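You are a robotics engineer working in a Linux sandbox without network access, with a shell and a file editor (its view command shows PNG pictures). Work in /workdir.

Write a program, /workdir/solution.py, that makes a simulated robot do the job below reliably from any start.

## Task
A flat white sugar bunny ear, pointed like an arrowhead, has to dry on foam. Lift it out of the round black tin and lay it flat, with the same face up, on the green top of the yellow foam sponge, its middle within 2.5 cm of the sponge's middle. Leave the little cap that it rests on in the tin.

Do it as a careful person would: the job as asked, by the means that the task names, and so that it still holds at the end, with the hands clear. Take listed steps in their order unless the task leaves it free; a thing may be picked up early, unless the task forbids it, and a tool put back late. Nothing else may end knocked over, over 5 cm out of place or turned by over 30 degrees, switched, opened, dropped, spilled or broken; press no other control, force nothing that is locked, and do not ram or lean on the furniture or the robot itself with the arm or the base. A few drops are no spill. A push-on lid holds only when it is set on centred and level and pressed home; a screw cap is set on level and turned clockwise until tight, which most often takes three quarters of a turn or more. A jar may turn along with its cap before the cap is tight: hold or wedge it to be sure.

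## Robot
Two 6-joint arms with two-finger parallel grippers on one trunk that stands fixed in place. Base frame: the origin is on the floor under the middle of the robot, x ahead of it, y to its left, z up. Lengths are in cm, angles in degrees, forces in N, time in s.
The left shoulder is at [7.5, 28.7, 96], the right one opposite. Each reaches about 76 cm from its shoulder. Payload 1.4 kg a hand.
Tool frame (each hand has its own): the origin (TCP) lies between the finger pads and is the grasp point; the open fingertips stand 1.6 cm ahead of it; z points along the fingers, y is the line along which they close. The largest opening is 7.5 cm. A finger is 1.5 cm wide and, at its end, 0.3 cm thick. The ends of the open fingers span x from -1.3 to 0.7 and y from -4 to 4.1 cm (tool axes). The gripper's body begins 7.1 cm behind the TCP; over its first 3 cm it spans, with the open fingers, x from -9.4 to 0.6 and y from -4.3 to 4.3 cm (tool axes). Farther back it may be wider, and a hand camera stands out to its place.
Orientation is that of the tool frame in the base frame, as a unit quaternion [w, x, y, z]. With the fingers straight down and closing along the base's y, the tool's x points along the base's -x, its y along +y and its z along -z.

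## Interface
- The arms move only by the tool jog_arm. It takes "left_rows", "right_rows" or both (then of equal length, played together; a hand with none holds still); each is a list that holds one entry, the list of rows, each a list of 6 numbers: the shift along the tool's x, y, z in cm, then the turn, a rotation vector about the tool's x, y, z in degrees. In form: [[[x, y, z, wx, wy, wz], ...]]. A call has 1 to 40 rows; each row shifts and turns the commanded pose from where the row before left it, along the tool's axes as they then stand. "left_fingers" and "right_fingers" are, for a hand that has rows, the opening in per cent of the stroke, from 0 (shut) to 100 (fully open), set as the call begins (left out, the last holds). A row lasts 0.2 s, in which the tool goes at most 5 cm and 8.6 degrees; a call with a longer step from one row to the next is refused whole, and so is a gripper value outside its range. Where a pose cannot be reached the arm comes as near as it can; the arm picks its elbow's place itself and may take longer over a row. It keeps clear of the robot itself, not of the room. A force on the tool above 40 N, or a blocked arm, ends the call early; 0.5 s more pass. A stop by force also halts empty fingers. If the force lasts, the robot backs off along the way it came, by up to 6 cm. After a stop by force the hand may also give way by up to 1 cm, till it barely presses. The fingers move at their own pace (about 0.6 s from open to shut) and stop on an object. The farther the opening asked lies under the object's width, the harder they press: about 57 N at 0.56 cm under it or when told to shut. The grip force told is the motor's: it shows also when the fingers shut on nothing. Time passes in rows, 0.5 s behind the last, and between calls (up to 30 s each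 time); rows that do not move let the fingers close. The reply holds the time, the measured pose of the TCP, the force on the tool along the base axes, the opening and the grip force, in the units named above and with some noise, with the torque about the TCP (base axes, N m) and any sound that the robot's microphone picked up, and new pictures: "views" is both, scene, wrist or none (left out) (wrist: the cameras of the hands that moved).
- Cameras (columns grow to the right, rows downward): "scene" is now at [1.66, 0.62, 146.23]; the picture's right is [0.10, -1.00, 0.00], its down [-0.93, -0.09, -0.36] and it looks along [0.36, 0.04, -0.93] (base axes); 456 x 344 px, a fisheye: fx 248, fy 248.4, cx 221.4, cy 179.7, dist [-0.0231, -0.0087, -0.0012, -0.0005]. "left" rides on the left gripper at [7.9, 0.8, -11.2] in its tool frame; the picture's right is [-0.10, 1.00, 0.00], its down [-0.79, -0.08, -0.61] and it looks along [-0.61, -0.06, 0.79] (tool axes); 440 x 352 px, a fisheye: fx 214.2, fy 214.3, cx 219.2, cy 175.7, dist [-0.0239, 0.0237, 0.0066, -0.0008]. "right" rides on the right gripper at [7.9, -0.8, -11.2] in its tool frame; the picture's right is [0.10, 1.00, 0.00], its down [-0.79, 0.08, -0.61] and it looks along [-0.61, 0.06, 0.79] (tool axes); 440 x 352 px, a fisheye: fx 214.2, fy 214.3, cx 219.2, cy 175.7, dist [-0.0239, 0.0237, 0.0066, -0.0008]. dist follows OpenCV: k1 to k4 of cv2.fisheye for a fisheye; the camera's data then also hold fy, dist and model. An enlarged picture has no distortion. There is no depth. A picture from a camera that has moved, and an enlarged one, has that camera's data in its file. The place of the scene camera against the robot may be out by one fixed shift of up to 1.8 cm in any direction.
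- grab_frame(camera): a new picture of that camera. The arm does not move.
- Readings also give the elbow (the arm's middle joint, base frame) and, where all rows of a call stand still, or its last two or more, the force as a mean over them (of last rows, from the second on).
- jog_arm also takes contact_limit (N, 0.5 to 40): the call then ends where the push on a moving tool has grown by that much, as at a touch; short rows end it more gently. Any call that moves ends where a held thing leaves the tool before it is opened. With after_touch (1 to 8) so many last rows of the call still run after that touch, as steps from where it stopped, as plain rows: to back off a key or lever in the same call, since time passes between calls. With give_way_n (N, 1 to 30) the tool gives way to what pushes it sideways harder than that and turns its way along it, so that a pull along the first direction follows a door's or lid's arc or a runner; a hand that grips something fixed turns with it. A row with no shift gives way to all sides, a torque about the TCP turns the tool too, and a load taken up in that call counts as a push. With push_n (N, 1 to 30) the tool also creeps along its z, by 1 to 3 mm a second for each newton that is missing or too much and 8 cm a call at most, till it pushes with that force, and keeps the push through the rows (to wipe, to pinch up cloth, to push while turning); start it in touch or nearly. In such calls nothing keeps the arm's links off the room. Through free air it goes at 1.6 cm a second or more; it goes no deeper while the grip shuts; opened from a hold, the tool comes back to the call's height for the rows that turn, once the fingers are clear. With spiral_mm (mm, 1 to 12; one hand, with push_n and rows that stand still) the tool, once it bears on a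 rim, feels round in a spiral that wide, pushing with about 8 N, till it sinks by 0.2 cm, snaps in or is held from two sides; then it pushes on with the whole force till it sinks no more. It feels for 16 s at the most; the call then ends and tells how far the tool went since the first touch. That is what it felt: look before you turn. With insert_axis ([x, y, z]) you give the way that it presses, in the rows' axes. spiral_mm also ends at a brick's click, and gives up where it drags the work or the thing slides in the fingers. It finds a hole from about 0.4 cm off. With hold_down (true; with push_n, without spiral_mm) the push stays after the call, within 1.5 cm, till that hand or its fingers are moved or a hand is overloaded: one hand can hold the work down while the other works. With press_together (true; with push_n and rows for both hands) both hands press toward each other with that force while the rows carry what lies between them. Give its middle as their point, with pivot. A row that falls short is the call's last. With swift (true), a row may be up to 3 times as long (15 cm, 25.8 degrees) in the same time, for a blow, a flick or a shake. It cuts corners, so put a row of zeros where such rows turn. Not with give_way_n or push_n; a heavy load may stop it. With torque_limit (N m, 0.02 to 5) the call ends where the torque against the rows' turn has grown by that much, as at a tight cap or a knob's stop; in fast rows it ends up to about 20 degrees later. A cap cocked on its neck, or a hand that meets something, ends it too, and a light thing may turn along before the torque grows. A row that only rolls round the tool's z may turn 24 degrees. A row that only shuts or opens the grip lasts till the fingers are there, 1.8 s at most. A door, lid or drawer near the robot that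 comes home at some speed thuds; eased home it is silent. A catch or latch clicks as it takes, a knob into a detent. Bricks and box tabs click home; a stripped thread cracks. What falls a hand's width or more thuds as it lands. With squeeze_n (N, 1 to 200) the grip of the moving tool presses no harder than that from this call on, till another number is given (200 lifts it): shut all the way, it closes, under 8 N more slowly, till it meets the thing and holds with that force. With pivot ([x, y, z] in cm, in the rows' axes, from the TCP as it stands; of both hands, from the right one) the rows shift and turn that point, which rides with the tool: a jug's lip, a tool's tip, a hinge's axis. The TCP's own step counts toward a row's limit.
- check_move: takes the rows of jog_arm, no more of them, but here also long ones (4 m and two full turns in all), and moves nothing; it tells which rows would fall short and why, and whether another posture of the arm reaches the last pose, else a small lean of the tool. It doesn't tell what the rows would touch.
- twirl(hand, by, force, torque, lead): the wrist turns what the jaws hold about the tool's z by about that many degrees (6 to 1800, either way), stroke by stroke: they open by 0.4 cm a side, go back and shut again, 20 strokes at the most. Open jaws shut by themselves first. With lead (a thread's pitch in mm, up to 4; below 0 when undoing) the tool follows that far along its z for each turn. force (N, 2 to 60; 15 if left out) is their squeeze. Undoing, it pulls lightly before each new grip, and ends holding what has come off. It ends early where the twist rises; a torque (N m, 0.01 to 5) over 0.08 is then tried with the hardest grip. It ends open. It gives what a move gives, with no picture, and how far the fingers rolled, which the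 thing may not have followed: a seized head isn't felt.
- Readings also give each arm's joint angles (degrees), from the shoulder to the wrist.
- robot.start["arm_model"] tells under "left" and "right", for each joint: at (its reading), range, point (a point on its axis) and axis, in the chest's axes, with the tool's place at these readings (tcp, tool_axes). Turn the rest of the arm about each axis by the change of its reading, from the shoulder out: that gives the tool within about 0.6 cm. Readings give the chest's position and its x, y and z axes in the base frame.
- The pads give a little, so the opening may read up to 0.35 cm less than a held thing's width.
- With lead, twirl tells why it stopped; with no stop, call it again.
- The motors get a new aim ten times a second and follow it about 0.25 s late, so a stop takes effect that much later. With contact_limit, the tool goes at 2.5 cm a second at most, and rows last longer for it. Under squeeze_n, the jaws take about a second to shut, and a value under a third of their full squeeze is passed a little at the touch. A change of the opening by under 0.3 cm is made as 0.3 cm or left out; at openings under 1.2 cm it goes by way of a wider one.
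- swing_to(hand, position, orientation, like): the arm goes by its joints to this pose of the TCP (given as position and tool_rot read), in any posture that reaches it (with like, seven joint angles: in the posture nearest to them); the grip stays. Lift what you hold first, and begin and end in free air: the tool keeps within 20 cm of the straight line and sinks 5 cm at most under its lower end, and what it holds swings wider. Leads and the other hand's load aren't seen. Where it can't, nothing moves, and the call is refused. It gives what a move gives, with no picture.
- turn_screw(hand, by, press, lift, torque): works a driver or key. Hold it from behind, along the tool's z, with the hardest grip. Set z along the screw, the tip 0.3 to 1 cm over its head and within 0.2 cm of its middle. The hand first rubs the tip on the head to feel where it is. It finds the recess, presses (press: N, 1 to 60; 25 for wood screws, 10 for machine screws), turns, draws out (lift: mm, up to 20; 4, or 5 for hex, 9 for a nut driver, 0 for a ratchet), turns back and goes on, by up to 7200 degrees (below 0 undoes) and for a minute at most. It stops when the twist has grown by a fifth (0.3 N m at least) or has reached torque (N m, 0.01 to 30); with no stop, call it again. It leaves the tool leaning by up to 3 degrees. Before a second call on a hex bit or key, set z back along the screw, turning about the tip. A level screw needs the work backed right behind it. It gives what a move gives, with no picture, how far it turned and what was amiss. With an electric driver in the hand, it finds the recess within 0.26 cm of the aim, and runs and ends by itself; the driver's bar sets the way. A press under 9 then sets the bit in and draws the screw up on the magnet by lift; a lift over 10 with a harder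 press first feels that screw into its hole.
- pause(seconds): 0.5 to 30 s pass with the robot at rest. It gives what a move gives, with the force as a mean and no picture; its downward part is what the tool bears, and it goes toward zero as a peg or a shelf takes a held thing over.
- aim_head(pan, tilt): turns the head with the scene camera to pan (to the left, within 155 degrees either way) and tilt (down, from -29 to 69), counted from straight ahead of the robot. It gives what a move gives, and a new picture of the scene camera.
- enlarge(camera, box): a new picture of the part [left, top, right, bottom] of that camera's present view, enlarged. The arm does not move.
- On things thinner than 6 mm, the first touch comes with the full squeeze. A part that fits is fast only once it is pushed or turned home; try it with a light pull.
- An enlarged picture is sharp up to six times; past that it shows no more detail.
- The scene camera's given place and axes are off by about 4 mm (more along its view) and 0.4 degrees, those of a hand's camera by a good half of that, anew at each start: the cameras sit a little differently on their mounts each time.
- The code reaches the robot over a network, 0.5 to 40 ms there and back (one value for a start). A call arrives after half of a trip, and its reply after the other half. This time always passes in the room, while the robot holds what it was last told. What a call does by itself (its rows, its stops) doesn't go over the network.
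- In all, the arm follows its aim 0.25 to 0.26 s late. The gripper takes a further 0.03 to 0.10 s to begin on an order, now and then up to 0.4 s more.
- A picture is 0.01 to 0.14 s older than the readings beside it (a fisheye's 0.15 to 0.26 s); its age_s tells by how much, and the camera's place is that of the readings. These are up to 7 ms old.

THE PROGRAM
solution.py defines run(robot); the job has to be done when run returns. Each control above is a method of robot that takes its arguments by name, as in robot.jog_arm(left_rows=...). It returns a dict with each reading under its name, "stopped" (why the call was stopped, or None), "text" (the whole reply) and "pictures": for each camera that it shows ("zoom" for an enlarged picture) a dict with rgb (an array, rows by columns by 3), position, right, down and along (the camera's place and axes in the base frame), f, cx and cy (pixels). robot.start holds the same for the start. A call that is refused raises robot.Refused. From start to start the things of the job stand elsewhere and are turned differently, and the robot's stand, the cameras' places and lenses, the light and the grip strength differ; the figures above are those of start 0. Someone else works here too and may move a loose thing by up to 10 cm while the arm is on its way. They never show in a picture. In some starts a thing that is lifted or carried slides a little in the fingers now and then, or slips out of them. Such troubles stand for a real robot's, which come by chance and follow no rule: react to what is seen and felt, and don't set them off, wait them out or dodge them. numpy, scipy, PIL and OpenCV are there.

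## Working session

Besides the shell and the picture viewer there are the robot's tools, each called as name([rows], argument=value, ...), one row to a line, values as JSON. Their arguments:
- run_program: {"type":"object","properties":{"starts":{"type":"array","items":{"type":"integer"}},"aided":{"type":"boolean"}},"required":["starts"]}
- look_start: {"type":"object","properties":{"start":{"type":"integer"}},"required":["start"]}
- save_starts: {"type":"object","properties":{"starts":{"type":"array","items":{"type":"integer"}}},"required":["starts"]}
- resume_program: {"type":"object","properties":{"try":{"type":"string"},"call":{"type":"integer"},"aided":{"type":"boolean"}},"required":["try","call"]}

Start 0 reads:
t: 0.0
left_position: [25.48, 9.59, 102.32]
left_tool_rot: [0.0, 0.002, 1.0, -0.005]
left_contact_force: [0.3, 0.5, -0.2]
left_torque: [0.03, -0.01, -0.02]
left_gripper_width: 7.5
left_grip_force: 0.0
left_joint angles: [40.3, 9.6, 0.0, 84.2, 85.8, 89.5, 40.1]
left_elbow: [10.89, 25.79, 121.98]
right_position: [26.65, -45.55, 102.29]
right_tool_rot: [0.001, 0.002, 1.0, -0.007]
right_contact_force: [-0.5, -0.5, -0.4]
right_torque: [0.0, -0.03, -0.04]
right_gripper_width: 7.5
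right_grip_force: 0.1
right_joint angles: [-31.5, 5.2, 0.0, 89.3, 85.0, 90.7, -31.3]
right_elbow: [9.71, -32.3, 122.31]
chest position: [-0.0, -0.01, 96.02]
chest axes: [[1.0, -0.0002, 0.0], [0.0002, 1.0, 0.0], [0.0, 0.0, 1.0]]
head pan, tilt: [5.7, 68.8]
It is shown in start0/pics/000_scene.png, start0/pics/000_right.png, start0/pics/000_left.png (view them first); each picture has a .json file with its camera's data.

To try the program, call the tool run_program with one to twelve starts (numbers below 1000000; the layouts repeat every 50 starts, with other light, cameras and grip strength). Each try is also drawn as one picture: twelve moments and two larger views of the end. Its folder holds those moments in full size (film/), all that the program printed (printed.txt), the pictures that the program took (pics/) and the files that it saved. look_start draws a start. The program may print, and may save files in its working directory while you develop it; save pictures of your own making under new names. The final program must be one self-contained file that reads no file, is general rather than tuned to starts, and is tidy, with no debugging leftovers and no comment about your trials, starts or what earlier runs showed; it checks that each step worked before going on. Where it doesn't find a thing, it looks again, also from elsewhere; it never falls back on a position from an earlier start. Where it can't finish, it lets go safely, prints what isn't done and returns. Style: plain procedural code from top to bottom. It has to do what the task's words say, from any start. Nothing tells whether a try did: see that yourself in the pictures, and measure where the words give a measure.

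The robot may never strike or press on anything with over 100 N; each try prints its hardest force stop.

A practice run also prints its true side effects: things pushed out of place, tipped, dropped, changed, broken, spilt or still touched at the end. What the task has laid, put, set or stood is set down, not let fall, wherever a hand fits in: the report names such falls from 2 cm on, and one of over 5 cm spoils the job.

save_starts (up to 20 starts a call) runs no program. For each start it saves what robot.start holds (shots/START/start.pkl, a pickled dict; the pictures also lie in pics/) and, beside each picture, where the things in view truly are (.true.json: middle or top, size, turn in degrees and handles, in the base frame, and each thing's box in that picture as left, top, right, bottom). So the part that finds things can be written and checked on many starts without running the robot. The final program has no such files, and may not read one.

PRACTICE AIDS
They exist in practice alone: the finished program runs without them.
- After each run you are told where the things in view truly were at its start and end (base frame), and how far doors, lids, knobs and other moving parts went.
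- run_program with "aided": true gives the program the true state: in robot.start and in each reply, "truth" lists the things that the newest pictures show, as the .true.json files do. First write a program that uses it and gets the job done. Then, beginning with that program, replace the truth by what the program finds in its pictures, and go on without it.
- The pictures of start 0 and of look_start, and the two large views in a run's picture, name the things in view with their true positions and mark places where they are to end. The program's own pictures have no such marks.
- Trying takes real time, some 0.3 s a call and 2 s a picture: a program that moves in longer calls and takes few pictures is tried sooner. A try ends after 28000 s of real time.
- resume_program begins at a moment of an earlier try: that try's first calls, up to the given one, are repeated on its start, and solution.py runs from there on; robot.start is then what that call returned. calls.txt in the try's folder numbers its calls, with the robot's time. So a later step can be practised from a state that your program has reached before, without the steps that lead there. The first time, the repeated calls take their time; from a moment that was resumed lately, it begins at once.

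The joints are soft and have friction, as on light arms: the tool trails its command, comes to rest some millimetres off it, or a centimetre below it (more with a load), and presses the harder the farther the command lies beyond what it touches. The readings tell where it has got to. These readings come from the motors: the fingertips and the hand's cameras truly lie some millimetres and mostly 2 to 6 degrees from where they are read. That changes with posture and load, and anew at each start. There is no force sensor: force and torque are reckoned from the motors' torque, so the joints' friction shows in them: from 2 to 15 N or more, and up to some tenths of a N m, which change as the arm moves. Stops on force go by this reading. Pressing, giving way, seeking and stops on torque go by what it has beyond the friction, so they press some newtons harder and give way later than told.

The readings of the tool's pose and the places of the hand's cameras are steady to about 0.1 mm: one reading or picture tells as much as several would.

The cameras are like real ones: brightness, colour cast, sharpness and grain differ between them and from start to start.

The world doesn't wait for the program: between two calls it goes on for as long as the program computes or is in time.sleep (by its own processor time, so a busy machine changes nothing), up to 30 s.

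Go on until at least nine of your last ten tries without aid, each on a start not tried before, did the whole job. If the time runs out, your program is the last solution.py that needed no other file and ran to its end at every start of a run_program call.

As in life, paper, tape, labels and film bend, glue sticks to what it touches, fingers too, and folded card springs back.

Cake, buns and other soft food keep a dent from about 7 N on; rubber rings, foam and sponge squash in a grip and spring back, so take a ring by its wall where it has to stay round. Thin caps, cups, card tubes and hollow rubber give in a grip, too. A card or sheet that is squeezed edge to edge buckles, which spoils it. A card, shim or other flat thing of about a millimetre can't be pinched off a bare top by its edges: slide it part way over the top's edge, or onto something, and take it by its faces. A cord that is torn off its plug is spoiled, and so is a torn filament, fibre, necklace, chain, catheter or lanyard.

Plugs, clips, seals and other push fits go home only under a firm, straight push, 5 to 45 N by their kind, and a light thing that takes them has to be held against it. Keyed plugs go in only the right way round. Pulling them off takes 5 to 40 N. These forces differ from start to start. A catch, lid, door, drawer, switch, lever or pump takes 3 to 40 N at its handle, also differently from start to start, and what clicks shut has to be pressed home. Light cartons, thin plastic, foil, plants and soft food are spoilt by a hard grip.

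```bash
cd /workdir; ls -laR . | head -50; for f in start0/pics/*.json; do echo $f; cat $f; echo; done; nproc; python3 -c "import cv2, numpy, scipy; print(cv2.__version__, numpy.__version__, scipy.__version__)"
```

```text
.:
total 16
drwxr-xr-x  4 agent agent 4096 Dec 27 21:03 .
drwxr-xr-x 22 root  root  4096 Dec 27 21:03 ..
drwxr-xr-x  2 agent agent 4096 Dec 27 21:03 pics
drwxr-xr-x  3 agent agent 4096 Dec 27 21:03 start0

./pics:
total 8
drwxr-xr-x 2 agent agent 4096 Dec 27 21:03 .
drwxr-xr-x 4 agent agent 4096 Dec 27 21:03 ..

./start0:
total 12
drwxr-xr-x 3 agent agent 4096 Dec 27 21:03 .
drwxr-xr-x 4 agent agent 4096 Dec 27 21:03 ..
drwxr-xr-x 2 agent agent 4096 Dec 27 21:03 pics

./start0/pics:
total 652
drwxr-xr-x 2 agent agent   4096 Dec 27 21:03 .
drwxr-xr-x 3 agent agent   4096 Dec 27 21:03 ..
-rw-r--r-- 1 agent agent    274 Jan  1  1970 000_left.json
-rw-r--r-- 1 agent agent 210452 Jan  1  1970 000_left.png
-rw-r--r-- 1 agent agent    275 Jan  1  1970 000_right.json
-rw-r--r-- 1 agent agent 215141 Jan  1  1970 000_right.png
-rw-r--r-- 1 agent agent    272 Jan  1  1970 000_scene.json
-rw-r--r-- 1 agent agent 214570 Jan  1  1970 000_scene.png
start0/pics/000_left.json
{"position": [17.57, 10.68, 113.44], "right": [0.1003, 0.9949, -0.0113], "down": [0.7883, -0.0725, 0.611], "along": [0.6072, -0.0701, -0.7915], "f": 214.2, "cx": 219.2, "cy": 175.7, "fy": 214.3, "dist": [-0.0239, 0.0237, 0.0066, -0.0008], "model": "fisheye", "age_s": 0.179}
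start0/pics/000_right.json
{"position": [18.61, -46.09, 113.46], "right": [-0.0941, 0.9954, -0.0154], "down": [0.7875, 0.0839, 0.6106], "along": [0.6091, 0.0452, -0.7918], "f": 214.2, "cx": 219.2, "cy": 175.7, "fy": 214.3, "dist": [-0.0239, 0.0237, 0.0066, -0.0008], "model": "fisheye", "age_s": 0.226}
start0/pics/000_scene.json
{"position": [1.66, 0.62, 146.23], "right": [0.0985, -0.9951, 0.0], "down": [-0.9275, -0.0918, -0.3624], "along": [0.3606, 0.0357, -0.932], "f": 248.0, "cx": 221.4, "cy": 179.7, "fy": 248.4, "dist": [-0.0231, -0.0087, -0.0012, -0.0005], "model": "fisheye", "age_s": 0.257}
2
4.12.0 2.3.5 1.16.1
```

View /workdir/start0/pics/000_scene.png

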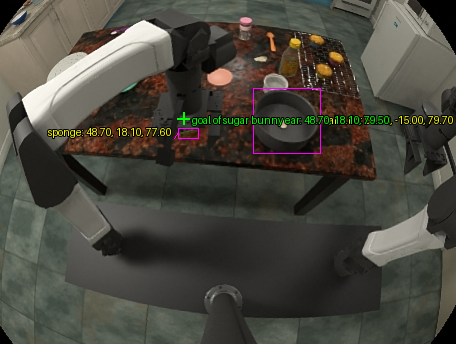

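View /workdir/start0/pics/000_right.png

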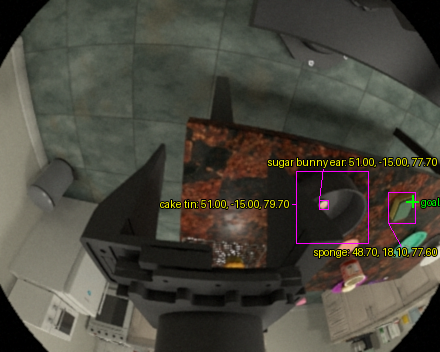

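View /workdir/start0/pics/000_left.png

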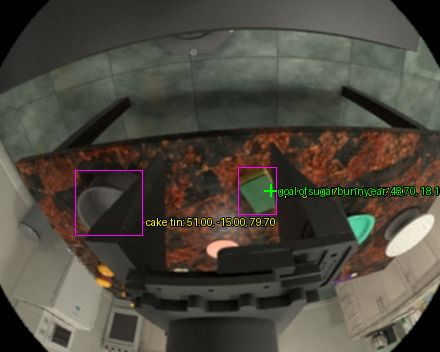

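save_starts(starts=[0,1,2,3,4,5,6,7,8,9,10,11,12,13,14,15,16,17,18,19])

```text
shots/0: start.pkl, pics/000_scene.true.json, pics/000_right.true.json, pics/000_left.true.json
shots/1: start.pkl, pics/000_scene.true.json, pics/000_right.true.json, pics/000_left.true.json
shots/2: start.pkl, pics/000_scene.true.json, pics/000_right.true.json, pics/000_left.true.json
shots/3: start.pkl, pics/000_scene.true.json, pics/000_right.true.json, pics/000_left.true.json
shots/4: start.pkl, pics/000_scene.true.json, pics/000_right.true.json, pics/000_left.true.json
shots/5: start.pkl, pics/000_scene.true.json, pics/000_right.true.json, pics/000_left.true.json
shots/6: start.pkl, pics/000_scene.true.json, pics/000_right.true.json, pics/000_left.true.json
shots/7: start.pkl, pics/000_scene.true.json, pics/000_right.true.json, pics/000_left.true.json
shots/8: start.pkl, pics/000_scene.true.json, pics/000_right.true.json, pics/000_left.true.json
shots/9: start.pkl, pics/000_scene.true.json, pics/000_right.true.json, pics/000_left.true.json
shots/10: start.pkl, pics/000_scene.true.json, pics/000_right.true.json, pics/000_left.true.json
shots/11: start.pkl, pics/000_scene.true.json, pics/000_right.true.json, pics/000_left.true.json
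shots/12: start.pkl, pics/000_scene.true.json, pics/000_right.true.json, pics/000_left.true.json
shots/13: start.pkl, pics/000_scene.true.json, pics/000_right.true.json, pics/000_left.true.json
shots/14: start.pkl, pics/000_scene.true.json, pics/000_right.true.json, pics/000_left.true.json
shots/15: start.pkl, pics/000_scene.true.json, pics/000_right.true.json, pics/000_left.true.json
shots/16: start.pkl, pics/000_scene.true.json, pics/000_right.true.json, pics/000_left.true.json
shots/17: start.pkl, pics/000_scene.true.json, pics/000_right.true.json, pics/000_left.true.json
shots/18: start.pkl, pics/000_scene.true.json, pics/000_right.true.json, pics/000_left.true.json
shots/19: start.pkl, pics/000_scene.true.json, pics/000_right.true.json, pics/000_left.true.json
```

look_start(start=1)

```text
t: 0.0
left_position: [31.15, 11.87, 99.23]
left_tool_rot: [0.003, 0.002, 1.0, -0.006]
left_contact_force: [0.0, -0.5, -0.3]
left_torque: [0.01, 0.04, 0.0]
left_gripper_width: 7.5
left_grip_force: 0.1
left_joint angles: [31.3, 16.0, 0.0, 83.4, 79.9, 89.6, 31.1]
left_elbow: [13.9, 25.19, 121.41]
right_position: [27.1, -44.93, 102.48]
right_tool_rot: [0.001, 0.002, 1.0, -0.005]
right_contact_force: [0.5, 0.1, 1.1]
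right_torque: [0.0, 0.03, -0.01]
right_gripper_width: 7.5
right_grip_force: 0.1
right_joint angles: [-30.1, 5.5, 0.0, 88.6, 85.6, 90.5, -29.9]
right_elbow: [9.9, -32.29, 122.32]
chest position: [0.0, 0.02, 96.0]
chest axes: [[1.0, -0.0002, 0.0], [0.0002, 1.0, 0.0], [0.0, 0.0, 1.0]]
head pan, tilt: [12.2, 58.0]
pictures: runs/002_start1/pics/000_scene.png, runs/002_start1/pics/000_right.png, runs/002_start1/pics/000_left.png
```

save_starts(starts=[20,21,22,23,24,25,26,27,28,29])

```text
shots/20: start.pkl, pics/000_scene.true.json, pics/000_right.true.json, pics/000_left.true.json
shots/21: start.pkl, pics/000_scene.true.json, pics/000_right.true.json, pics/000_left.true.json
shots/22: start.pkl, pics/000_scene.true.json, pics/000_right.true.json, pics/000_left.true.json
shots/23: start.pkl, pics/000_scene.true.json, pics/000_right.true.json, pics/000_left.true.json
shots/24: start.pkl, pics/000_scene.true.json, pics/000_right.true.json, pics/000_left.true.json
shots/25: start.pkl, pics/000_scene.true.json, pics/000_right.true.json, pics/000_left.true.json
shots/26: start.pkl, pics/000_scene.true.json, pics/000_right.true.json, pics/000_left.true.json
shots/27: start.pkl, pics/000_scene.true.json, pics/000_right.true.json, pics/000_left.true.json
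shots/28: start.pkl, pics/000_scene.true.json, pics/000_right.true.json, pics/000_left.true.json
shots/29: start.pkl, pics/000_scene.true.json, pics/000_right.true.json, pics/000_left.true.json
```

```bash
cd /workdir; ls shots/0 shots/0/pics; cat shots/0/pics/*.true.json; python3 -c "
import pickle
d=pickle.load(open('shots/0/start.pkl','rb'))
for k,v in d.items():
    if k=='pictures':
        for c,p in v.items(): print(c,{a:(b.shape if a=='rgb' else b) for a,b in p.items()})
    else: print(k,repr(v))
"
```

```text
shots/0:
pics
start.pkl

shots/0/pics:
000_left.json
000_left.png
000_left.true.json
000_right.json
000_right.png
000_right.true.json
000_scene.json
000_scene.png
000_scene.true.json
{"time_s": 0.0, "things": [{"name": "sugar bunny ear", "centre": [51.0, -15.0, 77.7], "size": [3.5, 2.2, 0.4], "yaw": 0.0, "tilt": 0, "foot_top_z": [77.5, 77.9]}, {"name": "sponge", "centre": [48.7, 18.1, 77.6], "corners": [[54.0, 17.4, 76.3], [51.4, 22.8, 77.7], [43.4, 18.8, 78.9], [46.0, 13.4, 76.3]], "top_z": 79.2, "box": [238, 167, 276, 214]}, {"name": "cake tin", "centre": [51.0, -15.0, 79.7], "size": [21.0, 20.7, 7.5], "yaw": -90.0, "tilt": 0, "foot_top_z": [76.0, 83.5], "box": [75, 170, 142, 235]}]}{"time_s": 0.0, "things": [{"name": "sugar bunny ear", "centre": [51.0, -15.0, 77.7], "size": [3.5, 2.2, 0.4], "yaw": 0.0, "tilt": 0, "foot_top_z": [77.5, 77.9], "box": [319, 200, 328, 209]}, {"name": "sponge", "centre": [48.7, 18.1, 77.6], "corners": [[54.0, 17.4, 76.3], [51.4, 22.8, 77.7], [43.4, 18.8, 78.9], [46.0, 13.4, 76.3]], "top_z": 79.2, "box": [388, 192, 415, 223]}, {"name": "cake tin", "centre": [51.0, -15.0, 79.7], "size": [21.0, 20.7, 7.5], "yaw": -90.0, "tilt": 0, "foot_top_z": [76.0, 83.5], "box": [296, 171, 368, 243]}]}{"time_s": 0.0, "things": [{"name": "sugar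 bunny ear", "centre": [51.0, -15.0, 77.7], "size": [3.5, 2.2, 0.4], "yaw": 0.0, "tilt": 0, "foot_top_z": [77.5, 77.9]}, {"name": "sponge", "centre": [48.7, 18.1, 77.6], "corners": [[54.0, 17.4, 76.3], [51.4, 22.8, 77.7], [43.4, 18.8, 78.9], [46.0, 13.4, 76.3]], "top_z": 79.2, "box": [178, 128, 198, 138]}, {"name": "cake tin", "centre": [51.0, -15.0, 79.7], "size": [21.0, 20.7, 7.5], "yaw": -90.0, "tilt": 0, "foot_top_z": [76.0, 83.5], "box": [253, 88, 320, 153]}]}stopped None
text 't: 0.0\nleft_position: [25.48, 9.59, 102.32]\nleft_tool_rot: [0.0, 0.002, 1.0, -0.005]\nleft_contact_force: [0.3, 0.5, -0.2]\nleft_torque: [0.03, -0.01, -0.02]\nleft_gripper_width: 7.5\nleft_grip_force: 0.0\nleft_joint angles: [40.3, 9.6, 0.0, 84.2, 85.8, 89.5, 40.1]\nleft_elbow: [10.89, 25.79, 121.98]\nright_position: [26.65, -45.55, 102.29]\nright_tool_rot: [0.001, 0.002, 1.0, -0.007]\nright_contact_force: [-0.5, -0.5, -0.4]\nright_torque: [0.0, -0.03, -0.04]\nright_gripper_width: 7.5\nright_grip_force: 0.1\nright_joint angles: [-31.5, 5.2, 0.0, 89.3, 85.0, 90.7, -31.3]\nright_elbow: [9.71, -32.3, 122.31]\nchest position: [-0.0, -0.01, 96.02]\nchest axes: [[1.0, -0.0002, 0.0], [0.0002, 1.0, 0.0], [0.0, 0.0, 1.0]]\nhead pan, tilt: [5.7, 68.8]'
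t 0.0
left_position [25.48, 9.59, 102.32]
left_tool_rot [0.0, 0.002, 1.0, -0.005]
left_contact_force [0.3, 0.5, -0.2]
left_torque [0.03, -0.01, -0.02]
left_gripper_width 7.5
left_grip_force 0.0
left_joint angles [40.3, 9.6, 0.0, 84.2, 85.8, 89.5, 40.1]
left_elbow [10.89, 25.79, 121.98]
right_position [26.65, -45.55, 102.29]
right_tool_rot [0.001, 0.002, 1.0, -0.007]
right_contact_force [-0.5, -0.5, -0.4]
right_torque [0.0, -0.03, -0.04]
right_gripper_width 7.5
right_grip_force 0.1
right_joint angles [-31.5, 5.2, 0.0, 89.3, 85.0, 90.7, -31.3]
right_elbow [9.71, -32.3, 122.31]
chest position [-0.0, -0.01, 96.02]
chest axes [[1.0, -0.0002, 0.0], [0.0002, 1.0, 0.0], [0.0, 0.0, 1.0]]
head pan, tilt [5.7, 68.8]
scene {'position': array([  1.66,   0.62, 146.23]), 'right': array([ 0.0985, -0.9951,  0.    ]), 'down': array([-0.9275, -0.0918, -0.3624]), 'along': array([ 0.3606,  0.0357, -0.932 ]), 'f': 248.0, 'cx': 221.4, 'cy': 179.7, 'fy': 248.4, 'dist': array([-0.0231, -0.0087, -0.0012, -0.0005]), 'model': 'fisheye', 'age_s': 0.257, 'rgb': (344, 456, 3)}
right {'position': array([ 18.61, -46.09, 113.46]), 'right': array([-0.0941,  0.9954, -0.0154]), 'down': array([0.7875, 0.0839, 0.6106]), 'along': array([ 0.6091,  0.0452, -0.7918]), 'f': 214.2, 'cx': 219.2, 'cy': 175.7, 'fy': 214.3, 'dist': array([-0.0239,  0.0237,  0.0066, -0.0008]), 'model': 'fisheye', 'age_s': 0.226, 'rgb': (352, 440, 3)}
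left {'position': array([ 17.57,  10.68, 113.44]), 'right': array([ 0.1003,  0.9949, -0.0113]), 'down': array([ 0.7883, -0.0725,  0.611 ]), 'along': array([ 0.6072, -0.0701, -0.7915]), 'f': 214.2, 'cx': 219.2, 'cy': 175.7, 'fy': 214.3, 'dist': array([-0.0239,  0.0237,  0.0066, -0.0008]), 'model': 'fisheye', 'age_s': 0.179, 'rgb': (352, 440, 3)}
arm_model {'left': {'at': [40.29, 9.64, 0.0, 84.25, 85.77, 89.54, 40.12], 'range': [[-148.0, 173.0], [-88.0, 118.0], [0.0, 0.0], [2.0, 175.0], [-88.0, 88.0], [2.0, 178.0], [-118.0, 118.0]], 'point': [[6.0, 30.0, -4.09], [7.52, 28.7, 0.0], [7.52, 28.7, 0.0], [10.9, 25.85, 26.03], [29.85, 9.78, 30.35], [32.9, 7.2, 22.98], [29.88, 9.71, 19.42]], 'axis': [[0.0, 0.0, -1.0], [0.6467, 0.7628, 0.0], [0.0, 0.0, 0.0], [0.6467, 0.7628, 0.0], [0.6467, 0.7628, 0.0], [0.7628, -0.6466, 0.006], [0.0007, 0.01, 1.0]], 'slides': [False, False, False, False, False, False, False], 'tcp': [25.48, 9.6, 6.33], 'tool_axes': [[-1.0, 0.003, 0.0007], [0.003, 0.9999, -0.01], [-0.0007, -0.01, -1.0]]}, 'right': {'at': [-31.48, 5.21, 0.0, 89.31, 84.98, 90.67, -31.26], 'range': [[-148.0, 173.0], [-88.0, 118.0], [0.0, 0.0], [2.0, 175.0], [-88.0, 88.0], [2.0, 178.0], [-118.0, 118.0]], 'point': [[6.0, -30.0, -4.09], [7.71, -31.04, 0.0], [7.71, -31.04, 0.0], [9.75, -32.3, 26.29], [30.98, -45.3, 30.34], [34.41, -47.4, 22.97], [31.04, -45.38, 19.41]], 'axis': [[0.0, 0.0, 1.0], [0.5223, 0.8528, 0.0], [0.0, 0.0, 0.0], [0.5223, 0.8528, 0.0], [0.5223, 0.8528, 0.0], [-0.8528, 0.5222, -0.0087], [0.0013, -0.0144, -0.9999]], 'slides': [False, False, False, False, False, False, False], 'tcp': [26.66, -45.56, 6.3], 'tool_axes': [[-1.0, 0.0039, -0.0014], [0.0039, 0.9999, -0.0144], [0.0013, -0.0144, -0.9999]]}}
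```

```bash
cd /workdir; mkdir -p dev; cat > dev/ov.py <<'E'
import pickle, json, numpy as np, cv2
for s in range(30):
    d=pickle.load(open(f'shots/{s}/start.pkl','rb'))
    T={}
    for c in ['scene','left','right']:
        for t in json.load(open(f'shots/{s}/pics/000_{c}.true.json'))['things']:
            T.setdefault(t['name'],t)
    print(s, d['left_position'], d['right_position'], d.get('head pan, tilt'), d['pictures']['scene']['position'], d['pictures']['scene']['rgb'].shape, d['pictures']['left']['rgb'].shape)
    for n,t in T.items():
        print('    ',n,{k:v for k,v in t.items() if k not in('name','box')})
for k in range(0,30,12):
    ims=[pickle.load(open(f'shots/{s}/start.pkl','rb'))['pictures']['scene']['rgb'] for s in range(k,min(30,k+12))]
    ims=[cv2.resize(i,(456,344)) for i in ims]
    while len(ims)<12: ims.append(ims[0]*0)
    m=np.vstack([np.hstack(ims[i*4:i*4+4]) for i in range(3)])
    cv2.imwrite(f'dev/m{k}.png',m[...,::-1])
E
python3 dev/ov.py
```

```text
0 [25.48, 9.59, 102.32] [26.65, -45.55, 102.29] [5.7, 68.8] [  1.66   0.62 146.23] (344, 456, 3) (352, 440, 3)
     sugar bunny ear {'centre': [51.0, -15.0, 77.7], 'size': [3.5, 2.2, 0.4], 'yaw': 0.0, 'tilt': 0, 'foot_top_z': [77.5, 77.9]}
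     sponge {'centre': [48.7, 18.1, 77.6], 'corners': [[54.0, 17.4, 76.3], [51.4, 22.8, 77.7], [43.4, 18.8, 78.9], [46.0, 13.4, 76.3]], 'top_z': 79.2}
     cake tin {'centre': [51.0, -15.0, 79.7], 'size': [21.0, 20.7, 7.5], 'yaw': -90.0, 'tilt': 0, 'foot_top_z': [76.0, 83.5]}
1 [31.15, 11.87, 99.23] [27.1, -44.93, 102.48] [12.2, 58.0] [  3.13   1.67 147.55] (344, 456, 3) (352, 440, 3)
     sugar bunny ear {'centre': [46.0, -14.2, 77.7], 'size': [3.5, 2.2, 0.4], 'yaw': 0.0, 'tilt': 0, 'foot_top_z': [77.5, 77.9]}
     sponge {'centre': [47.8, 19.2, 77.6], 'corners': [[52.9, 20.8, 76.3], [44.3, 23.3, 76.3], [42.7, 17.5, 77.7], [51.3, 15.1, 78.9]], 'top_z': 79.2}
     cake tin {'centre': [46.0, -14.2, 79.7], 'size': [21.0, 20.7, 7.5], 'yaw': -90.0, 'tilt': 0, 'foot_top_z': [76.0, 83.5]}
     lid {'centre': [46.0, -14.2, 76.9], 'size': [2.7, 2.7, 1.1], 'yaw': -90.0, 'tilt': 0, 'foot_top_z': [76.4, 77.5]}
     tub lid {'centre': [66.5, 9.3, 76.4], 'size': [10.0, 10.0, 0.8], 'yaw': -90.0, 'tilt': 0, 'foot_top_z': [76.0, 76.7]}
     ramekin {'centre': [62.5, -11.7, 78.3], 'size': [9.0, 8.8, 4.6], 'yaw': -90.0, 'tilt': 0, 'foot_top_z': [76.0, 80.6]}
2 [29.47, 15.79, 99.16] [28.53, -42.9, 98.66] [-17.7, 68.8] [  1.39  -1.92 146.22] (344, 456, 3) (352, 440, 3)
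     sugar bunny ear {'centre': [38.6, -7.0, 77.7], 'size': [3.5, 2.2, 0.4], 'yaw': 0.0, 'tilt': 0, 'foot_top_z': [77.5, 77.9]}
     sponge {'centre': [40.8, 19.5, 77.6], 'corners': [[45.9, 17.8, 76.3], [40.4, 24.9, 76.3], [35.7, 21.1, 77.7], [41.2, 14.1, 78.9]], 'top_z': 79.2}
     cake tin {'centre': [38.6, -7.0, 79.7], 'size': [21.0, 20.7, 7.5], 'yaw': -90.0, 'tilt': 0, 'foot_top_z': [76.0, 83.5]}
     lid {'centre': [38.6, -7.0, 76.9], 'size': [2.7, 2.7, 1.1], 'yaw': -90.0, 'tilt': 0, 'foot_top_z': [76.4, 77.5]}
     tub lid {'centre': [59.1, 16.5, 76.4], 'size': [10.0, 10.0, 0.8], 'yaw': -90.0, 'tilt': 0, 'foot_top_z': [76.0, 76.7]}
     ramekin {'centre': [55.1, -4.5, 78.3], 'size': [9.0, 8.8, 4.6], 'yaw': -90.0, 'tilt': 0, 'foot_top_z': [76.0, 80.6]}
     golden syrup bottle flip lid {'centre': [65.6, -10.0, 93.1], 'handles': [[63.6, -10.7, 92.8]], 'moves': 'turns', 'axis': [-0.34, 0.94, 0.0], 'pivot': [67.4, -9.4, 92.7], 'now': -0.0, 'shut_open': [0.0, 150.0]}
3 [26.62, 6.42, 99.18] [23.83, -48.91, 99.02] [-17.2, 67.8] [  1.55  -1.91 146.32] (344, 456, 3) (352, 440, 3)
     sugar bunny ear {'centre': [51.0, -16.9, 77.7], 'size': [3.5, 2.2, 0.4], 'yaw': 0.0, 'tilt': 0, 'foot_top_z': [77.5, 77.9]}
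     sponge {'centre': [51.3, 2.6, 77.6], 'corners': [[54.6, 6.9, 76.3], [48.6, 7.2, 77.7], [48.0, -1.7, 78.9], [54.0, -2.1, 76.3]], 'top_z': 79.2}
     cake tin {'centre': [51.0, -16.9, 79.7], 'size': [21.0, 20.7, 7.5], 'yaw': -90.0, 'tilt': 0, 'foot_top_z': [76.0, 83.5]}
4 [25.91, 8.43, 99.15] [28.39, -17.54, 99.12] [-30.1, 31.6] [  4.58  -5.33 151.91] (344, 456, 3) (352, 440, 3)
     sugar bunny ear {'centre': [56.0, -16.9, 77.7], 'size': [3.5, 2.2, 0.4], 'yaw': 0.0, 'tilt': 0, 'foot_top_z': [77.5, 77.9]}
     sponge {'centre': [58.5, 0.0, 77.6], 'corners': [[63.9, -0.5, 76.3], [61.0, 4.8, 77.7], [53.1, 0.5, 78.9], [56.0, -4.8, 77.7]], 'top_z': 79.2}
     cake tin {'centre': [56.0, -16.9, 79.7], 'size': [21.0, 20.7, 7.5], 'yaw': -90.0, 'tilt': 0, 'foot_top_z': [76.0, 83.5]}
5 [30.57, 13.29, 99.19] [27.78, -44.07, 99.08] [23.6, 31.3] [  5.14   4.26 151.96] (344, 456, 3) (352, 440, 3)
     sugar bunny ear {'centre': [55.5, -12.0, 77.7], 'size': [3.5, 2.2, 0.4], 'yaw': 0.0, 'tilt': 0, 'foot_top_z': [77.5, 77.9]}
     sponge {'centre': [50.3, 22.9, 77.6], 'corners': [[53.7, 18.7, 76.3], [52.9, 27.6, 76.3], [46.9, 27.1, 77.7], [47.7, 18.2, 78.9]], 'top_z': 79.2}
     cake tin {'centre': [55.5, -12.0, 79.7], 'size': [21.0, 20.7, 7.5], 'yaw': -90.0, 'tilt': 0, 'foot_top_z': [76.0, 83.5]}
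6 [29.78, 15.29, 99.14] [26.12, -46.09, 100.95] [12.3, 68.8] [  1.54   1.34 146.23] (344, 456, 3) (352, 440, 3)
     sugar bunny ear {'centre': [56.0, -14.0, 77.7], 'size': [3.5, 2.2, 0.4], 'yaw': 0.0, 'tilt': 0, 'foot_top_z': [77.5, 77.9]}
     sponge {'centre': [57.0, 14.3, 77.6], 'corners': [[62.0, 12.4, 76.3], [60.7, 18.2, 76.3], [52.0, 16.2, 77.7], [53.3, 10.4, 76.3]], 'top_z': 79.2}
     cake tin {'centre': [56.0, -14.0, 79.7], 'size': [21.0, 20.7, 7.5], 'yaw': -90.0, 'tilt': 0, 'foot_top_z': [76.0, 83.5]}
7 [33.41, 20.96, 99.22] [27.39, -45.04, 98.89] [30.9, 41.2] [  3.87   5.06 150.19] (344, 456, 3) (352, 440, 3)
     sugar bunny ear {'centre': [51.0, -12.9, 77.7], 'size': [3.5, 2.2, 0.4], 'yaw': 0.0, 'tilt': 0, 'foot_top_z': [77.5, 77.9]}
     sponge {'centre': [59.5, 20.4, 77.6], 'corners': [[64.8, 19.2, 77.7], [58.6, 25.7, 78.9], [54.2, 21.6, 77.7], [60.4, 15.1, 76.3]], 'top_z': 79.2}
     cake tin {'centre': [51.0, -12.9, 79.7], 'size': [21.0, 20.7, 7.5], 'yaw': -90.0, 'tilt': 0, 'foot_top_z': [76.0, 83.5]}
     lid {'centre': [51.0, -12.9, 76.9], 'size': [2.7, 2.7, 1.1], 'yaw': -90.0, 'tilt': 0, 'foot_top_z': [76.4, 77.5]}
8 [28.78, 16.94, 99.1] [28.99, -42.11, 98.92] [44.6, 44.8] [  2.18   6.67 149.57] (344, 456, 3) (352, 440, 3)
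     sugar bunny ear {'centre': [51.0, -2.5, 77.7], 'size': [3.5, 2.2, 0.4], 'yaw': 0.0, 'tilt': 0, 'foot_top_z': [77.5, 77.9]}
     sponge {'centre': [53.5, 23.0, 77.6], 'corners': [[57.6, 26.4, 76.3], [51.9, 28.1, 77.7], [49.4, 19.5, 78.9], [55.1, 17.8, 77.7]], 'top_z': 79.2}
     cake tin {'centre': [51.0, -2.5, 79.7], 'size': [21.0, 20.7, 7.5], 'yaw': -90.0, 'tilt': 0, 'foot_top_z': [76.0, 83.5]}
9 [31.31, 24.14, 99.09] [29.35, -41.69, 101.99] [-5.2, 64.9] [  2.27  -0.62 146.67] (344, 456, 3) (352, 440, 3)
     sugar bunny ear {'centre': [46.4, -7.0, 77.7], 'size': [3.5, 2.2, 0.4], 'yaw': 0.0, 'tilt': 0, 'foot_top_z': [77.5, 77.9]}
     sponge {'centre': [45.7, 27.3, 77.6], 'corners': [[51.1, 26.9, 76.3], [48.1, 32.1, 77.7], [40.3, 27.7, 78.9], [43.3, 22.5, 76.3]], 'top_z': 79.2}
     cake tin {'centre': [46.4, -7.0, 79.7], 'size': [21.0, 20.7, 7.5], 'yaw': -90.0, 'tilt': 0, 'foot_top_z': [76.0, 83.5]}
     lid {'centre': [46.4, -7.0, 76.9], 'size': [2.7, 2.7, 1.1], 'yaw': -90.0, 'tilt': 0, 'foot_top_z': [76.4, 77.5]}
     tub lid {'centre': [66.9, 16.5, 76.4], 'size': [10.0, 10.0, 0.8], 'yaw': -90.0, 'tilt': 0, 'foot_top_z': [76.0, 76.7]}
10 [30.48, 13.41, 101.8] [25.9, -46.37, 102.03] [20.3, 63.2] [  2.11   2.48 146.88] (344, 456, 3) (352, 440, 3)
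     sugar bunny ear {'centre': [51.0, -12.1, 77.7], 'size': [3.5, 2.2, 0.4], 'yaw': 0.0, 'tilt': 0, 'foot_top_z': [77.5, 77.9]}
     sponge {'centre': [47.8, 10.8, 77.6], 'corners': [[52.7, 13.1, 78.9], [47.5, 16.2, 76.3], [42.9, 8.4, 76.3], [48.1, 5.4, 77.7]], 'top_z': 79.2}
     cake tin {'centre': [51.0, -12.1, 79.7], 'size': [21.0, 20.7, 7.5], 'yaw': -90.0, 'tilt': 0, 'foot_top_z': [76.0, 83.5]}
11 [31.4, 24.11, 99.16] [26.33, -8.29, 102.67] [3.4, 60.7] [  2.91   0.44 147.19] (344, 456, 3) (352, 440, 3)
     sugar bunny ear {'centre': [41.8, -7.0, 77.7], 'size': [3.5, 2.2, 0.4], 'yaw': 0.0, 'tilt': 0, 'foot_top_z': [77.5, 77.9]}
     sponge {'centre': [50.9, 24.8, 77.6], 'corners': [[55.4, 27.8, 76.3], [49.8, 30.1, 77.7], [46.5, 21.8, 78.9], [52.0, 19.5, 76.3]], 'top_z': 79.2}
     cake tin {'centre': [41.8, -7.0, 79.7], 'size': [21.0, 20.7, 7.5], 'yaw': -90.0, 'tilt': 0, 'foot_top_z': [76.0, 83.5]}
     lid {'centre': [41.8, -7.0, 76.9], 'size': [2.7, 2.7, 1.1], 'yaw': -90.0, 'tilt': 0, 'foot_top_z': [76.4, 77.5]}
     tub lid {'centre': [62.3, 16.5, 76.4], 'size': [10.0, 10.0, 0.8], 'yaw': -90.0, 'tilt': 0, 'foot_top_z': [76.0, 76.7]}
     ramekin {'centre': [58.3, -4.5, 78.3], 'size': [9.0, 8.8, 4.6], 'yaw': -90.0, 'tilt': 0, 'foot_top_z': [76.0, 80.6]}
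     golden syrup bottle flip lid {'centre': [68.8, -10.0, 93.1], 'handles': [[66.8, -10.7, 92.8]], 'moves': 'turns', 'axis': [-0.34, 0.94, 0.0], 'pivot': [70.6, -9.4, 92.7], 'now': -0.0, 'shut_open': [0.0, 150.0]}
12 [30.52, 13.19, 99.15] [27.83, -44.48, 99.06] [6.8, 40.7] [  5.24   1.17 150.27] (344, 456, 3) (352, 440, 3)
     sugar bunny ear {'centre': [50.4, -12.0, 77.7], 'size': [3.5, 2.2, 0.4], 'yaw': 0.0, 'tilt': 0, 'foot_top_z': [77.5, 77.9]}
     sponge {'centre': [51.9, 22.1, 77.6], 'corners': [[55.6, 26.0, 78.9], [49.7, 27.0, 76.3], [48.2, 18.2, 76.3], [54.1, 17.2, 76.3]], 'top_z': 79.2}
     cake tin {'centre': [50.4, -12.0, 79.7], 'size': [21.0, 20.7, 7.5], 'yaw': -90.0, 'tilt': 0, 'foot_top_z': [76.0, 83.5]}
     lid {'centre': [50.4, -12.0, 76.9], 'size': [2.7, 2.7, 1.1], 'yaw': -90.0, 'tilt': 0, 'foot_top_z': [76.4, 77.5]}
13 [26.73, 6.07, 99.21] [28.62, -17.0, 101.94] [-10.4, 64.7] [  2.23  -1.25 146.69] (344, 456, 3) (352, 440, 3)
     sugar bunny ear {'centre': [51.0, -12.5, 77.7], 'size': [3.5, 2.2, 0.4], 'yaw': 0.0, 'tilt': 0, 'foot_top_z': [77.5, 77.9]}
     sponge {'centre': [53.7, 3.6, 77.6], 'corners': [[58.6, 5.9, 76.3], [49.7, 7.2, 77.7], [48.8, 1.3, 76.3], [57.7, 0.0, 76.3]], 'top_z': 79.2}
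     cake tin {'centre': [51.0, -12.5, 79.7], 'size': [21.0, 20.7, 7.5], 'yaw': -90.0, 'tilt': 0, 'foot_top_z': [76.0, 83.5]}
14 [28.34, 17.45, 99.15] [30.85, -12.33, 99.17] [2.3, 42.9] [  5.09   0.38 149.9 ] (344, 456, 3) (352, 440, 3)
     sugar bunny ear {'centre': [51.0, -7.6, 77.7], 'size': [3.5, 2.2, 0.4], 'yaw': 0.0, 'tilt': 0, 'foot_top_z': [77.5, 77.9]}
     sponge {'centre': [52.4, 20.0, 77.6], 'corners': [[57.8, 19.7, 77.7], [50.6, 25.1, 78.9], [47.0, 20.3, 76.3], [54.2, 14.9, 76.3]], 'top_z': 79.2}
     cake tin {'centre': [51.0, -7.6, 79.7], 'size': [21.0, 20.7, 7.5], 'yaw': -90.0, 'tilt': 0, 'foot_top_z': [76.0, 83.5]}
     ramekin {'centre': [67.5, -5.1, 78.3], 'size': [9.0, 8.8, 4.6], 'yaw': -90.0, 'tilt': 0, 'foot_top_z': [76.0, 80.6]}
15 [25.99, 8.3, 99.05] [22.93, -50.07, 99.06] [-17.1, 41.1] [  4.83  -2.91 150.21] (344, 456, 3) (352, 440, 3)
     sugar bunny ear {'centre': [51.0, -23.6, 77.7], 'size': [3.5, 2.2, 0.4], 'yaw': 0.0, 'tilt': 0, 'foot_top_z': [77.5, 77.9]}
     sponge {'centre': [55.3, 2.7, 77.6], 'corners': [[59.8, -0.3, 78.9], [59.8, 5.6, 76.3], [50.8, 5.7, 76.3], [50.8, -0.3, 77.7]], 'top_z': 79.2}
     cake tin {'centre': [51.0, -23.6, 79.7], 'size': [21.0, 20.7, 7.5], 'yaw': -90.0, 'tilt': 0, 'foot_top_z': [76.0, 83.5]}
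16 [26.08, 7.67, 99.16] [23.33, -49.19, 98.99] [-34.0, 52.8] [  2.53  -4.8  148.32] (344, 456, 3) (352, 440, 3)
     sugar bunny ear {'centre': [46.0, -15.7, 77.7], 'size': [3.5, 2.2, 0.4], 'yaw': 0.0, 'tilt': 0, 'foot_top_z': [77.5, 77.9]}
     sponge {'centre': [38.4, 2.1, 77.6], 'corners': [[43.0, -0.8, 76.3], [39.3, 7.4, 77.7], [33.8, 4.9, 76.3], [37.5, -3.2, 76.3]], 'top_z': 79.2}
     cake tin {'centre': [46.0, -15.7, 79.7], 'size': [21.0, 20.7, 7.5], 'yaw': -90.0, 'tilt': 0, 'foot_top_z': [76.0, 83.5]}
     lid {'centre': [46.0, -15.7, 76.9], 'size': [2.7, 2.7, 1.1], 'yaw': -90.0, 'tilt': 0, 'foot_top_z': [76.4, 77.5]}
17 [33.38, 20.86, 99.19] [29.22, -41.6, 98.89] [-19.1, 51.8] [  3.63  -2.86 148.46] (344, 456, 3) (352, 440, 3)
     sugar bunny ear {'centre': [45.2, -7.0, 77.7], 'size': [3.5, 2.2, 0.4], 'yaw': 0.0, 'tilt': 0, 'foot_top_z': [77.5, 77.9]}
     sponge {'centre': [50.4, 27.9, 77.6], 'corners': [[55.8, 28.1, 76.3], [48.2, 32.8, 76.3], [45.0, 27.7, 76.3], [52.6, 23.0, 77.7]], 'top_z': 79.2}
     cake tin {'centre': [45.2, -7.0, 79.7], 'size': [21.0, 20.7, 7.5], 'yaw': -90.0, 'tilt': 0, 'foot_top_z': [76.0, 83.5]}
     lid {'centre': [45.2, -7.0, 76.9], 'size': [2.7, 2.7, 1.1], 'yaw': -90.0, 'tilt': 0, 'foot_top_z': [76.4, 77.5]}
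     tub lid {'centre': [65.7, 16.5, 76.4], 'size': [10.0, 10.0, 0.8], 'yaw': -90.0, 'tilt': 0, 'foot_top_z': [76.0, 76.7]}
     ramekin {'centre': [61.7, -4.5, 78.3], 'size': [9.0, 8.8, 4.6], 'yaw': -90.0, 'tilt': 0, 'foot_top_z': [76.0, 80.6]}
18 [30.18, 13.92, 99.17] [27.47, -44.88, 98.98] [-8.6, 67.6] [  1.81  -0.97 146.35] (344, 456, 3) (352, 440, 3)
     sugar bunny ear {'centre': [49.1, -12.0, 77.7], 'size': [3.5, 2.2, 0.4], 'yaw': 0.0, 'tilt': 0, 'foot_top_z': [77.5, 77.9]}
     sponge {'centre': [43.0, 18.8, 77.6], 'corners': [[48.4, 18.9, 76.3], [45.0, 23.8, 76.3], [37.6, 18.8, 77.7], [41.0, 13.8, 76.3]], 'top_z': 79.2}
     cake tin {'centre': [49.1, -12.0, 79.7], 'size': [21.0, 20.7, 7.5], 'yaw': -90.0, 'tilt': 0, 'foot_top_z': [76.0, 83.5]}
     lid {'centre': [49.1, -12.0, 76.9], 'size': [2.7, 2.7, 1.1], 'yaw': -90.0, 'tilt': 0, 'foot_top_z': [76.4, 77.5]}
19 [30.27, 13.91, 99.17] [27.5, -45.0, 101.27] [-13.1, 33.4] [  5.62  -2.38 151.59] (344, 456, 3) (352, 440, 3)
     sugar bunny ear {'centre': [51.0, -14.6, 77.7], 'size': [3.5, 2.2, 0.4], 'yaw': 0.0, 'tilt': 0, 'foot_top_z': [77.5, 77.9]}
     sponge {'centre': [47.9, 21.7, 77.6], 'corners': [[53.2, 20.9, 76.3], [46.6, 26.9, 76.3], [42.6, 22.5, 76.3], [49.2, 16.5, 78.9]], 'top_z': 79.2}
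     cake tin {'centre': [51.0, -14.6, 79.7], 'size': [21.0, 20.7, 7.5], 'yaw': -90.0, 'tilt': 0, 'foot_top_z': [76.0, 83.5]}
     lid {'centre': [51.0, -14.6, 76.9], 'size': [2.7, 2.7, 1.1], 'yaw': -90.0, 'tilt': 0, 'foot_top_z': [76.4, 77.5]}
20 [25.95, 8.87, 99.14] [25.99, -46.83, 98.88] [-19.9, 58.0] [  2.83  -2.69 147.56] (344, 456, 3) (352, 440, 3)
     sponge {'centre': [54.7, 14.7, 77.6], 'corners': [[59.1, 11.6, 78.9], [59.2, 17.6, 76.3], [50.3, 17.7, 76.3], [50.2, 11.7, 77.7]], 'top_z': 79.2}
     cake tin {'centre': [56.0, -17.3, 79.7], 'size': [21.0, 20.7, 7.5], 'yaw': -90.0, 'tilt': 0, 'foot_top_z': [76.0, 83.5]}
21 [31.21, 11.03, 99.09] [28.65, -17.19, 99.16] [-32.2, 52.4] [  2.71  -4.61 148.38] (344, 456, 3) (352, 440, 3)
     sugar bunny ear {'centre': [48.2, -17.0, 77.7], 'size': [3.5, 2.2, 0.4], 'yaw': 0.0, 'tilt': 0, 'foot_top_z': [77.5, 77.9]}
     sponge {'centre': [48.5, 9.7, 77.6], 'corners': [[53.5, 7.7, 77.7], [52.2, 13.6, 76.3], [43.5, 11.6, 76.3], [44.8, 5.8, 76.3]], 'top_z': 79.2}
     cake tin {'centre': [48.2, -17.0, 79.7], 'size': [21.0, 20.7, 7.5], 'yaw': -90.0, 'tilt': 0, 'foot_top_z': [76.0, 83.5]}
     lid {'centre': [48.2, -17.0, 76.9], 'size': [2.7, 2.7, 1.1], 'yaw': -90.0, 'tilt': 0, 'foot_top_z': [76.4, 77.5]}
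     ramekin {'centre': [64.7, -14.5, 78.3], 'size': [9.0, 8.8, 4.6], 'yaw': -90.0, 'tilt': 0, 'foot_top_z': [76.0, 80.6]}
     tub lid {'centre': [68.7, 6.5, 76.4], 'size': [10.0, 10.0, 0.8], 'yaw': -90.0, 'tilt': 0, 'foot_top_z': [76.0, 76.7]}
22 [31.02, 11.98, 99.19] [26.4, -46.32, 99.45] [-6.8, 39.0] [  5.39  -1.19 150.57] (344, 456, 3) (352, 440, 3)
     sugar bunny ear {'centre': [51.0, -14.1, 77.7], 'size': [3.5, 2.2, 0.4], 'yaw': 0.0, 'tilt': 0, 'foot_top_z': [77.5, 77.9]}
     sponge {'centre': [48.9, 14.8, 77.6], 'corners': [[53.5, 11.9, 76.3], [53.3, 17.9, 76.3], [44.4, 17.7, 77.7], [44.5, 11.7, 76.3]], 'top_z': 79.2}
     cake tin {'centre': [51.0, -14.1, 79.7], 'size': [21.0, 20.7, 7.5], 'yaw': -90.0, 'tilt': 0, 'foot_top_z': [76.0, 83.5]}
     lid {'centre': [51.0, -14.1, 76.9], 'size': [2.7, 2.7, 1.1], 'yaw': -90.0, 'tilt': 0, 'foot_top_z': [76.4, 77.5]}
23 [33.56, 21.13, 99.17] [27.36, -44.7, 98.81] [-4.6, 64.5] [  2.34  -0.56 146.72] (344, 456, 3) (352, 440, 3)
     sugar bunny ear {'centre': [51.0, -4.1, 77.7], 'size': [3.5, 2.2, 0.4], 'yaw': 0.0, 'tilt': 0, 'foot_top_z': [77.5, 77.9]}
     sponge {'centre': [58.4, 12.4, 77.6], 'corners': [[63.2, 14.9, 76.3], [54.3, 15.8, 77.7], [53.6, 9.8, 76.3], [62.6, 9.0, 76.3]], 'top_z': 79.2}
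     cake tin {'centre': [51.0, -4.1, 79.7], 'size': [21.0, 20.7, 7.5], 'yaw': -90.0, 'tilt': 0, 'foot_top_z': [76.0, 83.5]}
     lid {'centre': [51.0, -4.1, 76.9], 'size': [2.7, 2.7, 1.1], 'yaw': -90.0, 'tilt': 0, 'foot_top_z': [76.4, 77.5]}
     tub lid {'centre': [71.5, 19.4, 76.4], 'size': [10.0, 10.0, 0.8], 'yaw': -90.0, 'tilt': 0, 'foot_top_z': [76.0, 76.7]}
24 [29.63, 15.14, 102.45] [30.66, -13.53, 99.15] [10.3, 32.1] [  5.81   1.89 151.81] (344, 456, 3) (352, 440, 3)
     sugar bunny ear {'centre': [51.0, -7.1, 77.7], 'size': [3.5, 2.2, 0.4], 'yaw': 0.0, 'tilt': 0, 'foot_top_z': [77.5, 77.9]}
     sponge {'centre': [52.4, 13.2, 77.6], 'corners': [[56.9, 16.2, 76.3], [51.4, 18.5, 76.3], [47.9, 10.2, 77.7], [53.4, 7.9, 76.3]], 'top_z': 79.2}
     cake tin {'centre': [51.0, -7.1, 79.7], 'size': [21.0, 20.7, 7.5], 'yaw': -90.0, 'tilt': 0, 'foot_top_z': [76.0, 83.5]}
     ramekin {'centre': [67.5, -4.6, 78.3], 'size': [9.0, 8.8, 4.6], 'yaw': -90.0, 'tilt': 0, 'foot_top_z': [76.0, 80.6]}
25 [30.34, 14.02, 99.13] [29.16, -16.23, 102.96] [8.9, 61.3] [  2.75   1.16 147.12] (344, 456, 3) (352, 440, 3)
     sugar bunny ear {'centre': [40.0, -12.0, 77.7], 'size': [3.5, 2.2, 0.4], 'yaw': 0.0, 'tilt': 0, 'foot_top_z': [77.5, 77.9]}
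     sponge {'centre': [35.5, 9.0, 77.6], 'corners': [[40.3, 11.5, 76.3], [31.4, 12.4, 76.3], [30.7, 6.5, 76.3], [39.6, 5.5, 78.9]], 'top_z': 79.2}
     cake tin {'centre': [40.0, -12.0, 79.7], 'size': [21.0, 20.7, 7.5], 'yaw': -90.0, 'tilt': 0, 'foot_top_z': [76.0, 83.5]}
     lid {'centre': [40.0, -12.0, 76.9], 'size': [2.7, 2.7, 1.1], 'yaw': -90.0, 'tilt': 0, 'foot_top_z': [76.4, 77.5]}
     tub lid {'centre': [60.5, 11.5, 76.4], 'size': [10.0, 10.0, 0.8], 'yaw': -90.0, 'tilt': 0, 'foot_top_z': [76.0, 76.7]}
     ramekin {'centre': [56.5, -9.5, 78.3], 'size': [9.0, 8.8, 4.6], 'yaw': -90.0, 'tilt': 0, 'foot_top_z': [76.0, 80.6]}
     golden syrup bottle flip lid {'centre': [67.0, -15.0, 93.1], 'handles': [[65.0, -15.7, 92.8]], 'moves': 'turns', 'axis': [-0.34, 0.94, 0.0], 'pivot': [68.8, -14.4, 92.7], 'now': -0.0, 'shut_open': [0.0, 150.0]}
     golden syrup bottle {'centre': [67.0, -15.0, 84.3], 'size': [7.2, 4.6, 16.6], 'yaw': -70.0, 'tilt': 0, 'foot_top_z': [76.0, 92.6]}
26 [24.89, 10.98, 102.94] [26.5, -46.12, 99.19] [-29.7, 51.2] [  3.03  -4.36 148.55] (344, 456, 3) (352, 440, 3)
     sugar bunny ear {'centre': [56.0, -8.8, 77.7], 'size': [3.5, 2.2, 0.4], 'yaw': 0.0, 'tilt': 0, 'foot_top_z': [77.5, 77.9]}
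     sponge {'centre': [60.7, 9.9, 77.6], 'corners': [[65.0, 6.6, 76.3], [62.1, 15.1, 77.7], [56.4, 13.2, 76.3], [59.3, 4.7, 76.3]], 'top_z': 79.2}
     cake tin {'centre': [56.0, -8.8, 79.7], 'size': [21.0, 20.7, 7.5], 'yaw': -90.0, 'tilt': 0, 'foot_top_z': [76.0, 83.5]}
27 [29.18, 16.17, 99.15] [26.65, -45.52, 102.33] [15.0, 68.8] [  1.48   1.63 146.22] (344, 456, 3) (352, 440, 3)
     sugar bunny ear {'centre': [49.4, -7.0, 77.7], 'size': [3.5, 2.2, 0.4], 'yaw': 0.0, 'tilt': 0, 'foot_top_z': [77.5, 77.9]}
     sponge {'centre': [49.9, 10.3, 77.6], 'corners': [[55.3, 10.1, 76.3], [52.2, 15.2, 76.3], [44.5, 10.5, 77.7], [47.6, 5.4, 76.3]], 'top_z': 79.2}
     cake tin {'centre': [49.4, -7.0, 79.7], 'size': [21.0, 20.7, 7.5], 'yaw': -90.0, 'tilt': 0, 'foot_top_z': [76.0, 83.5]}
     lid {'centre': [49.4, -7.0, 76.9], 'size': [2.7, 2.7, 1.1], 'yaw': -90.0, 'tilt': 0, 'foot_top_z': [76.4, 77.5]}
28 [26.8, 5.4, 99.18] [23.32, -49.42, 101.43] [-29.9, 66.3] [  1.2   -3.33 146.5 ] (344, 456, 3) (352, 440, 3)
     sugar bunny ear {'centre': [51.0, -23.5, 77.7], 'size': [3.5, 2.2, 0.4], 'yaw': 0.0, 'tilt': 0, 'foot_top_z': [77.5, 77.9]}
     sponge {'centre': [57.1, 5.5, 77.6], 'corners': [[62.4, 4.5, 76.3], [60.0, 10.0, 76.3], [51.8, 6.4, 78.9], [54.2, 0.9, 76.3]], 'top_z': 79.2}
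     cake tin {'centre': [51.0, -23.5, 79.7], 'size': [21.0, 20.7, 7.5], 'yaw': -90.0, 'tilt': 0, 'foot_top_z': [76.0, 83.5]}
     lid {'centre': [51.0, -23.5, 76.9], 'size': [2.7, 2.7, 1.1], 'yaw': -90.0, 'tilt': 0, 'foot_top_z': [76.4, 77.5]}
29 [26.04, 8.91, 103.06] [24.74, -11.68, 103.11] [-12.8, 38.4] [  5.26  -2.25 150.67] (344, 456, 3) (352, 440, 3)
     sugar bunny ear {'centre': [43.0, -12.0, 77.7], 'size': [3.5, 2.2, 0.4], 'yaw': 0.0, 'tilt': 0, 'foot_top_z': [77.5, 77.9]}
     sponge {'centre': [40.9, 11.0, 77.6], 'corners': [[46.2, 12.0, 76.3], [37.9, 15.5, 77.7], [35.6, 10.0, 76.3], [43.9, 6.5, 76.3]], 'top_z': 79.2}
     cake tin {'centre': [43.0, -12.0, 79.7], 'size': [21.0, 20.7, 7.5], 'yaw': -90.0, 'tilt': 0, 'foot_top_z': [76.0, 83.5]}
     lid {'centre': [43.0, -12.0, 76.9], 'size': [2.7, 2.7, 1.1], 'yaw': -90.0, 'tilt': 0, 'foot_top_z': [76.4, 77.5]}
     ramekin {'centre': [59.5, -9.5, 78.3], 'size': [9.0, 8.8, 4.6], 'yaw': -90.0, 'tilt': 0, 'foot_top_z': [76.0, 80.6]}
```

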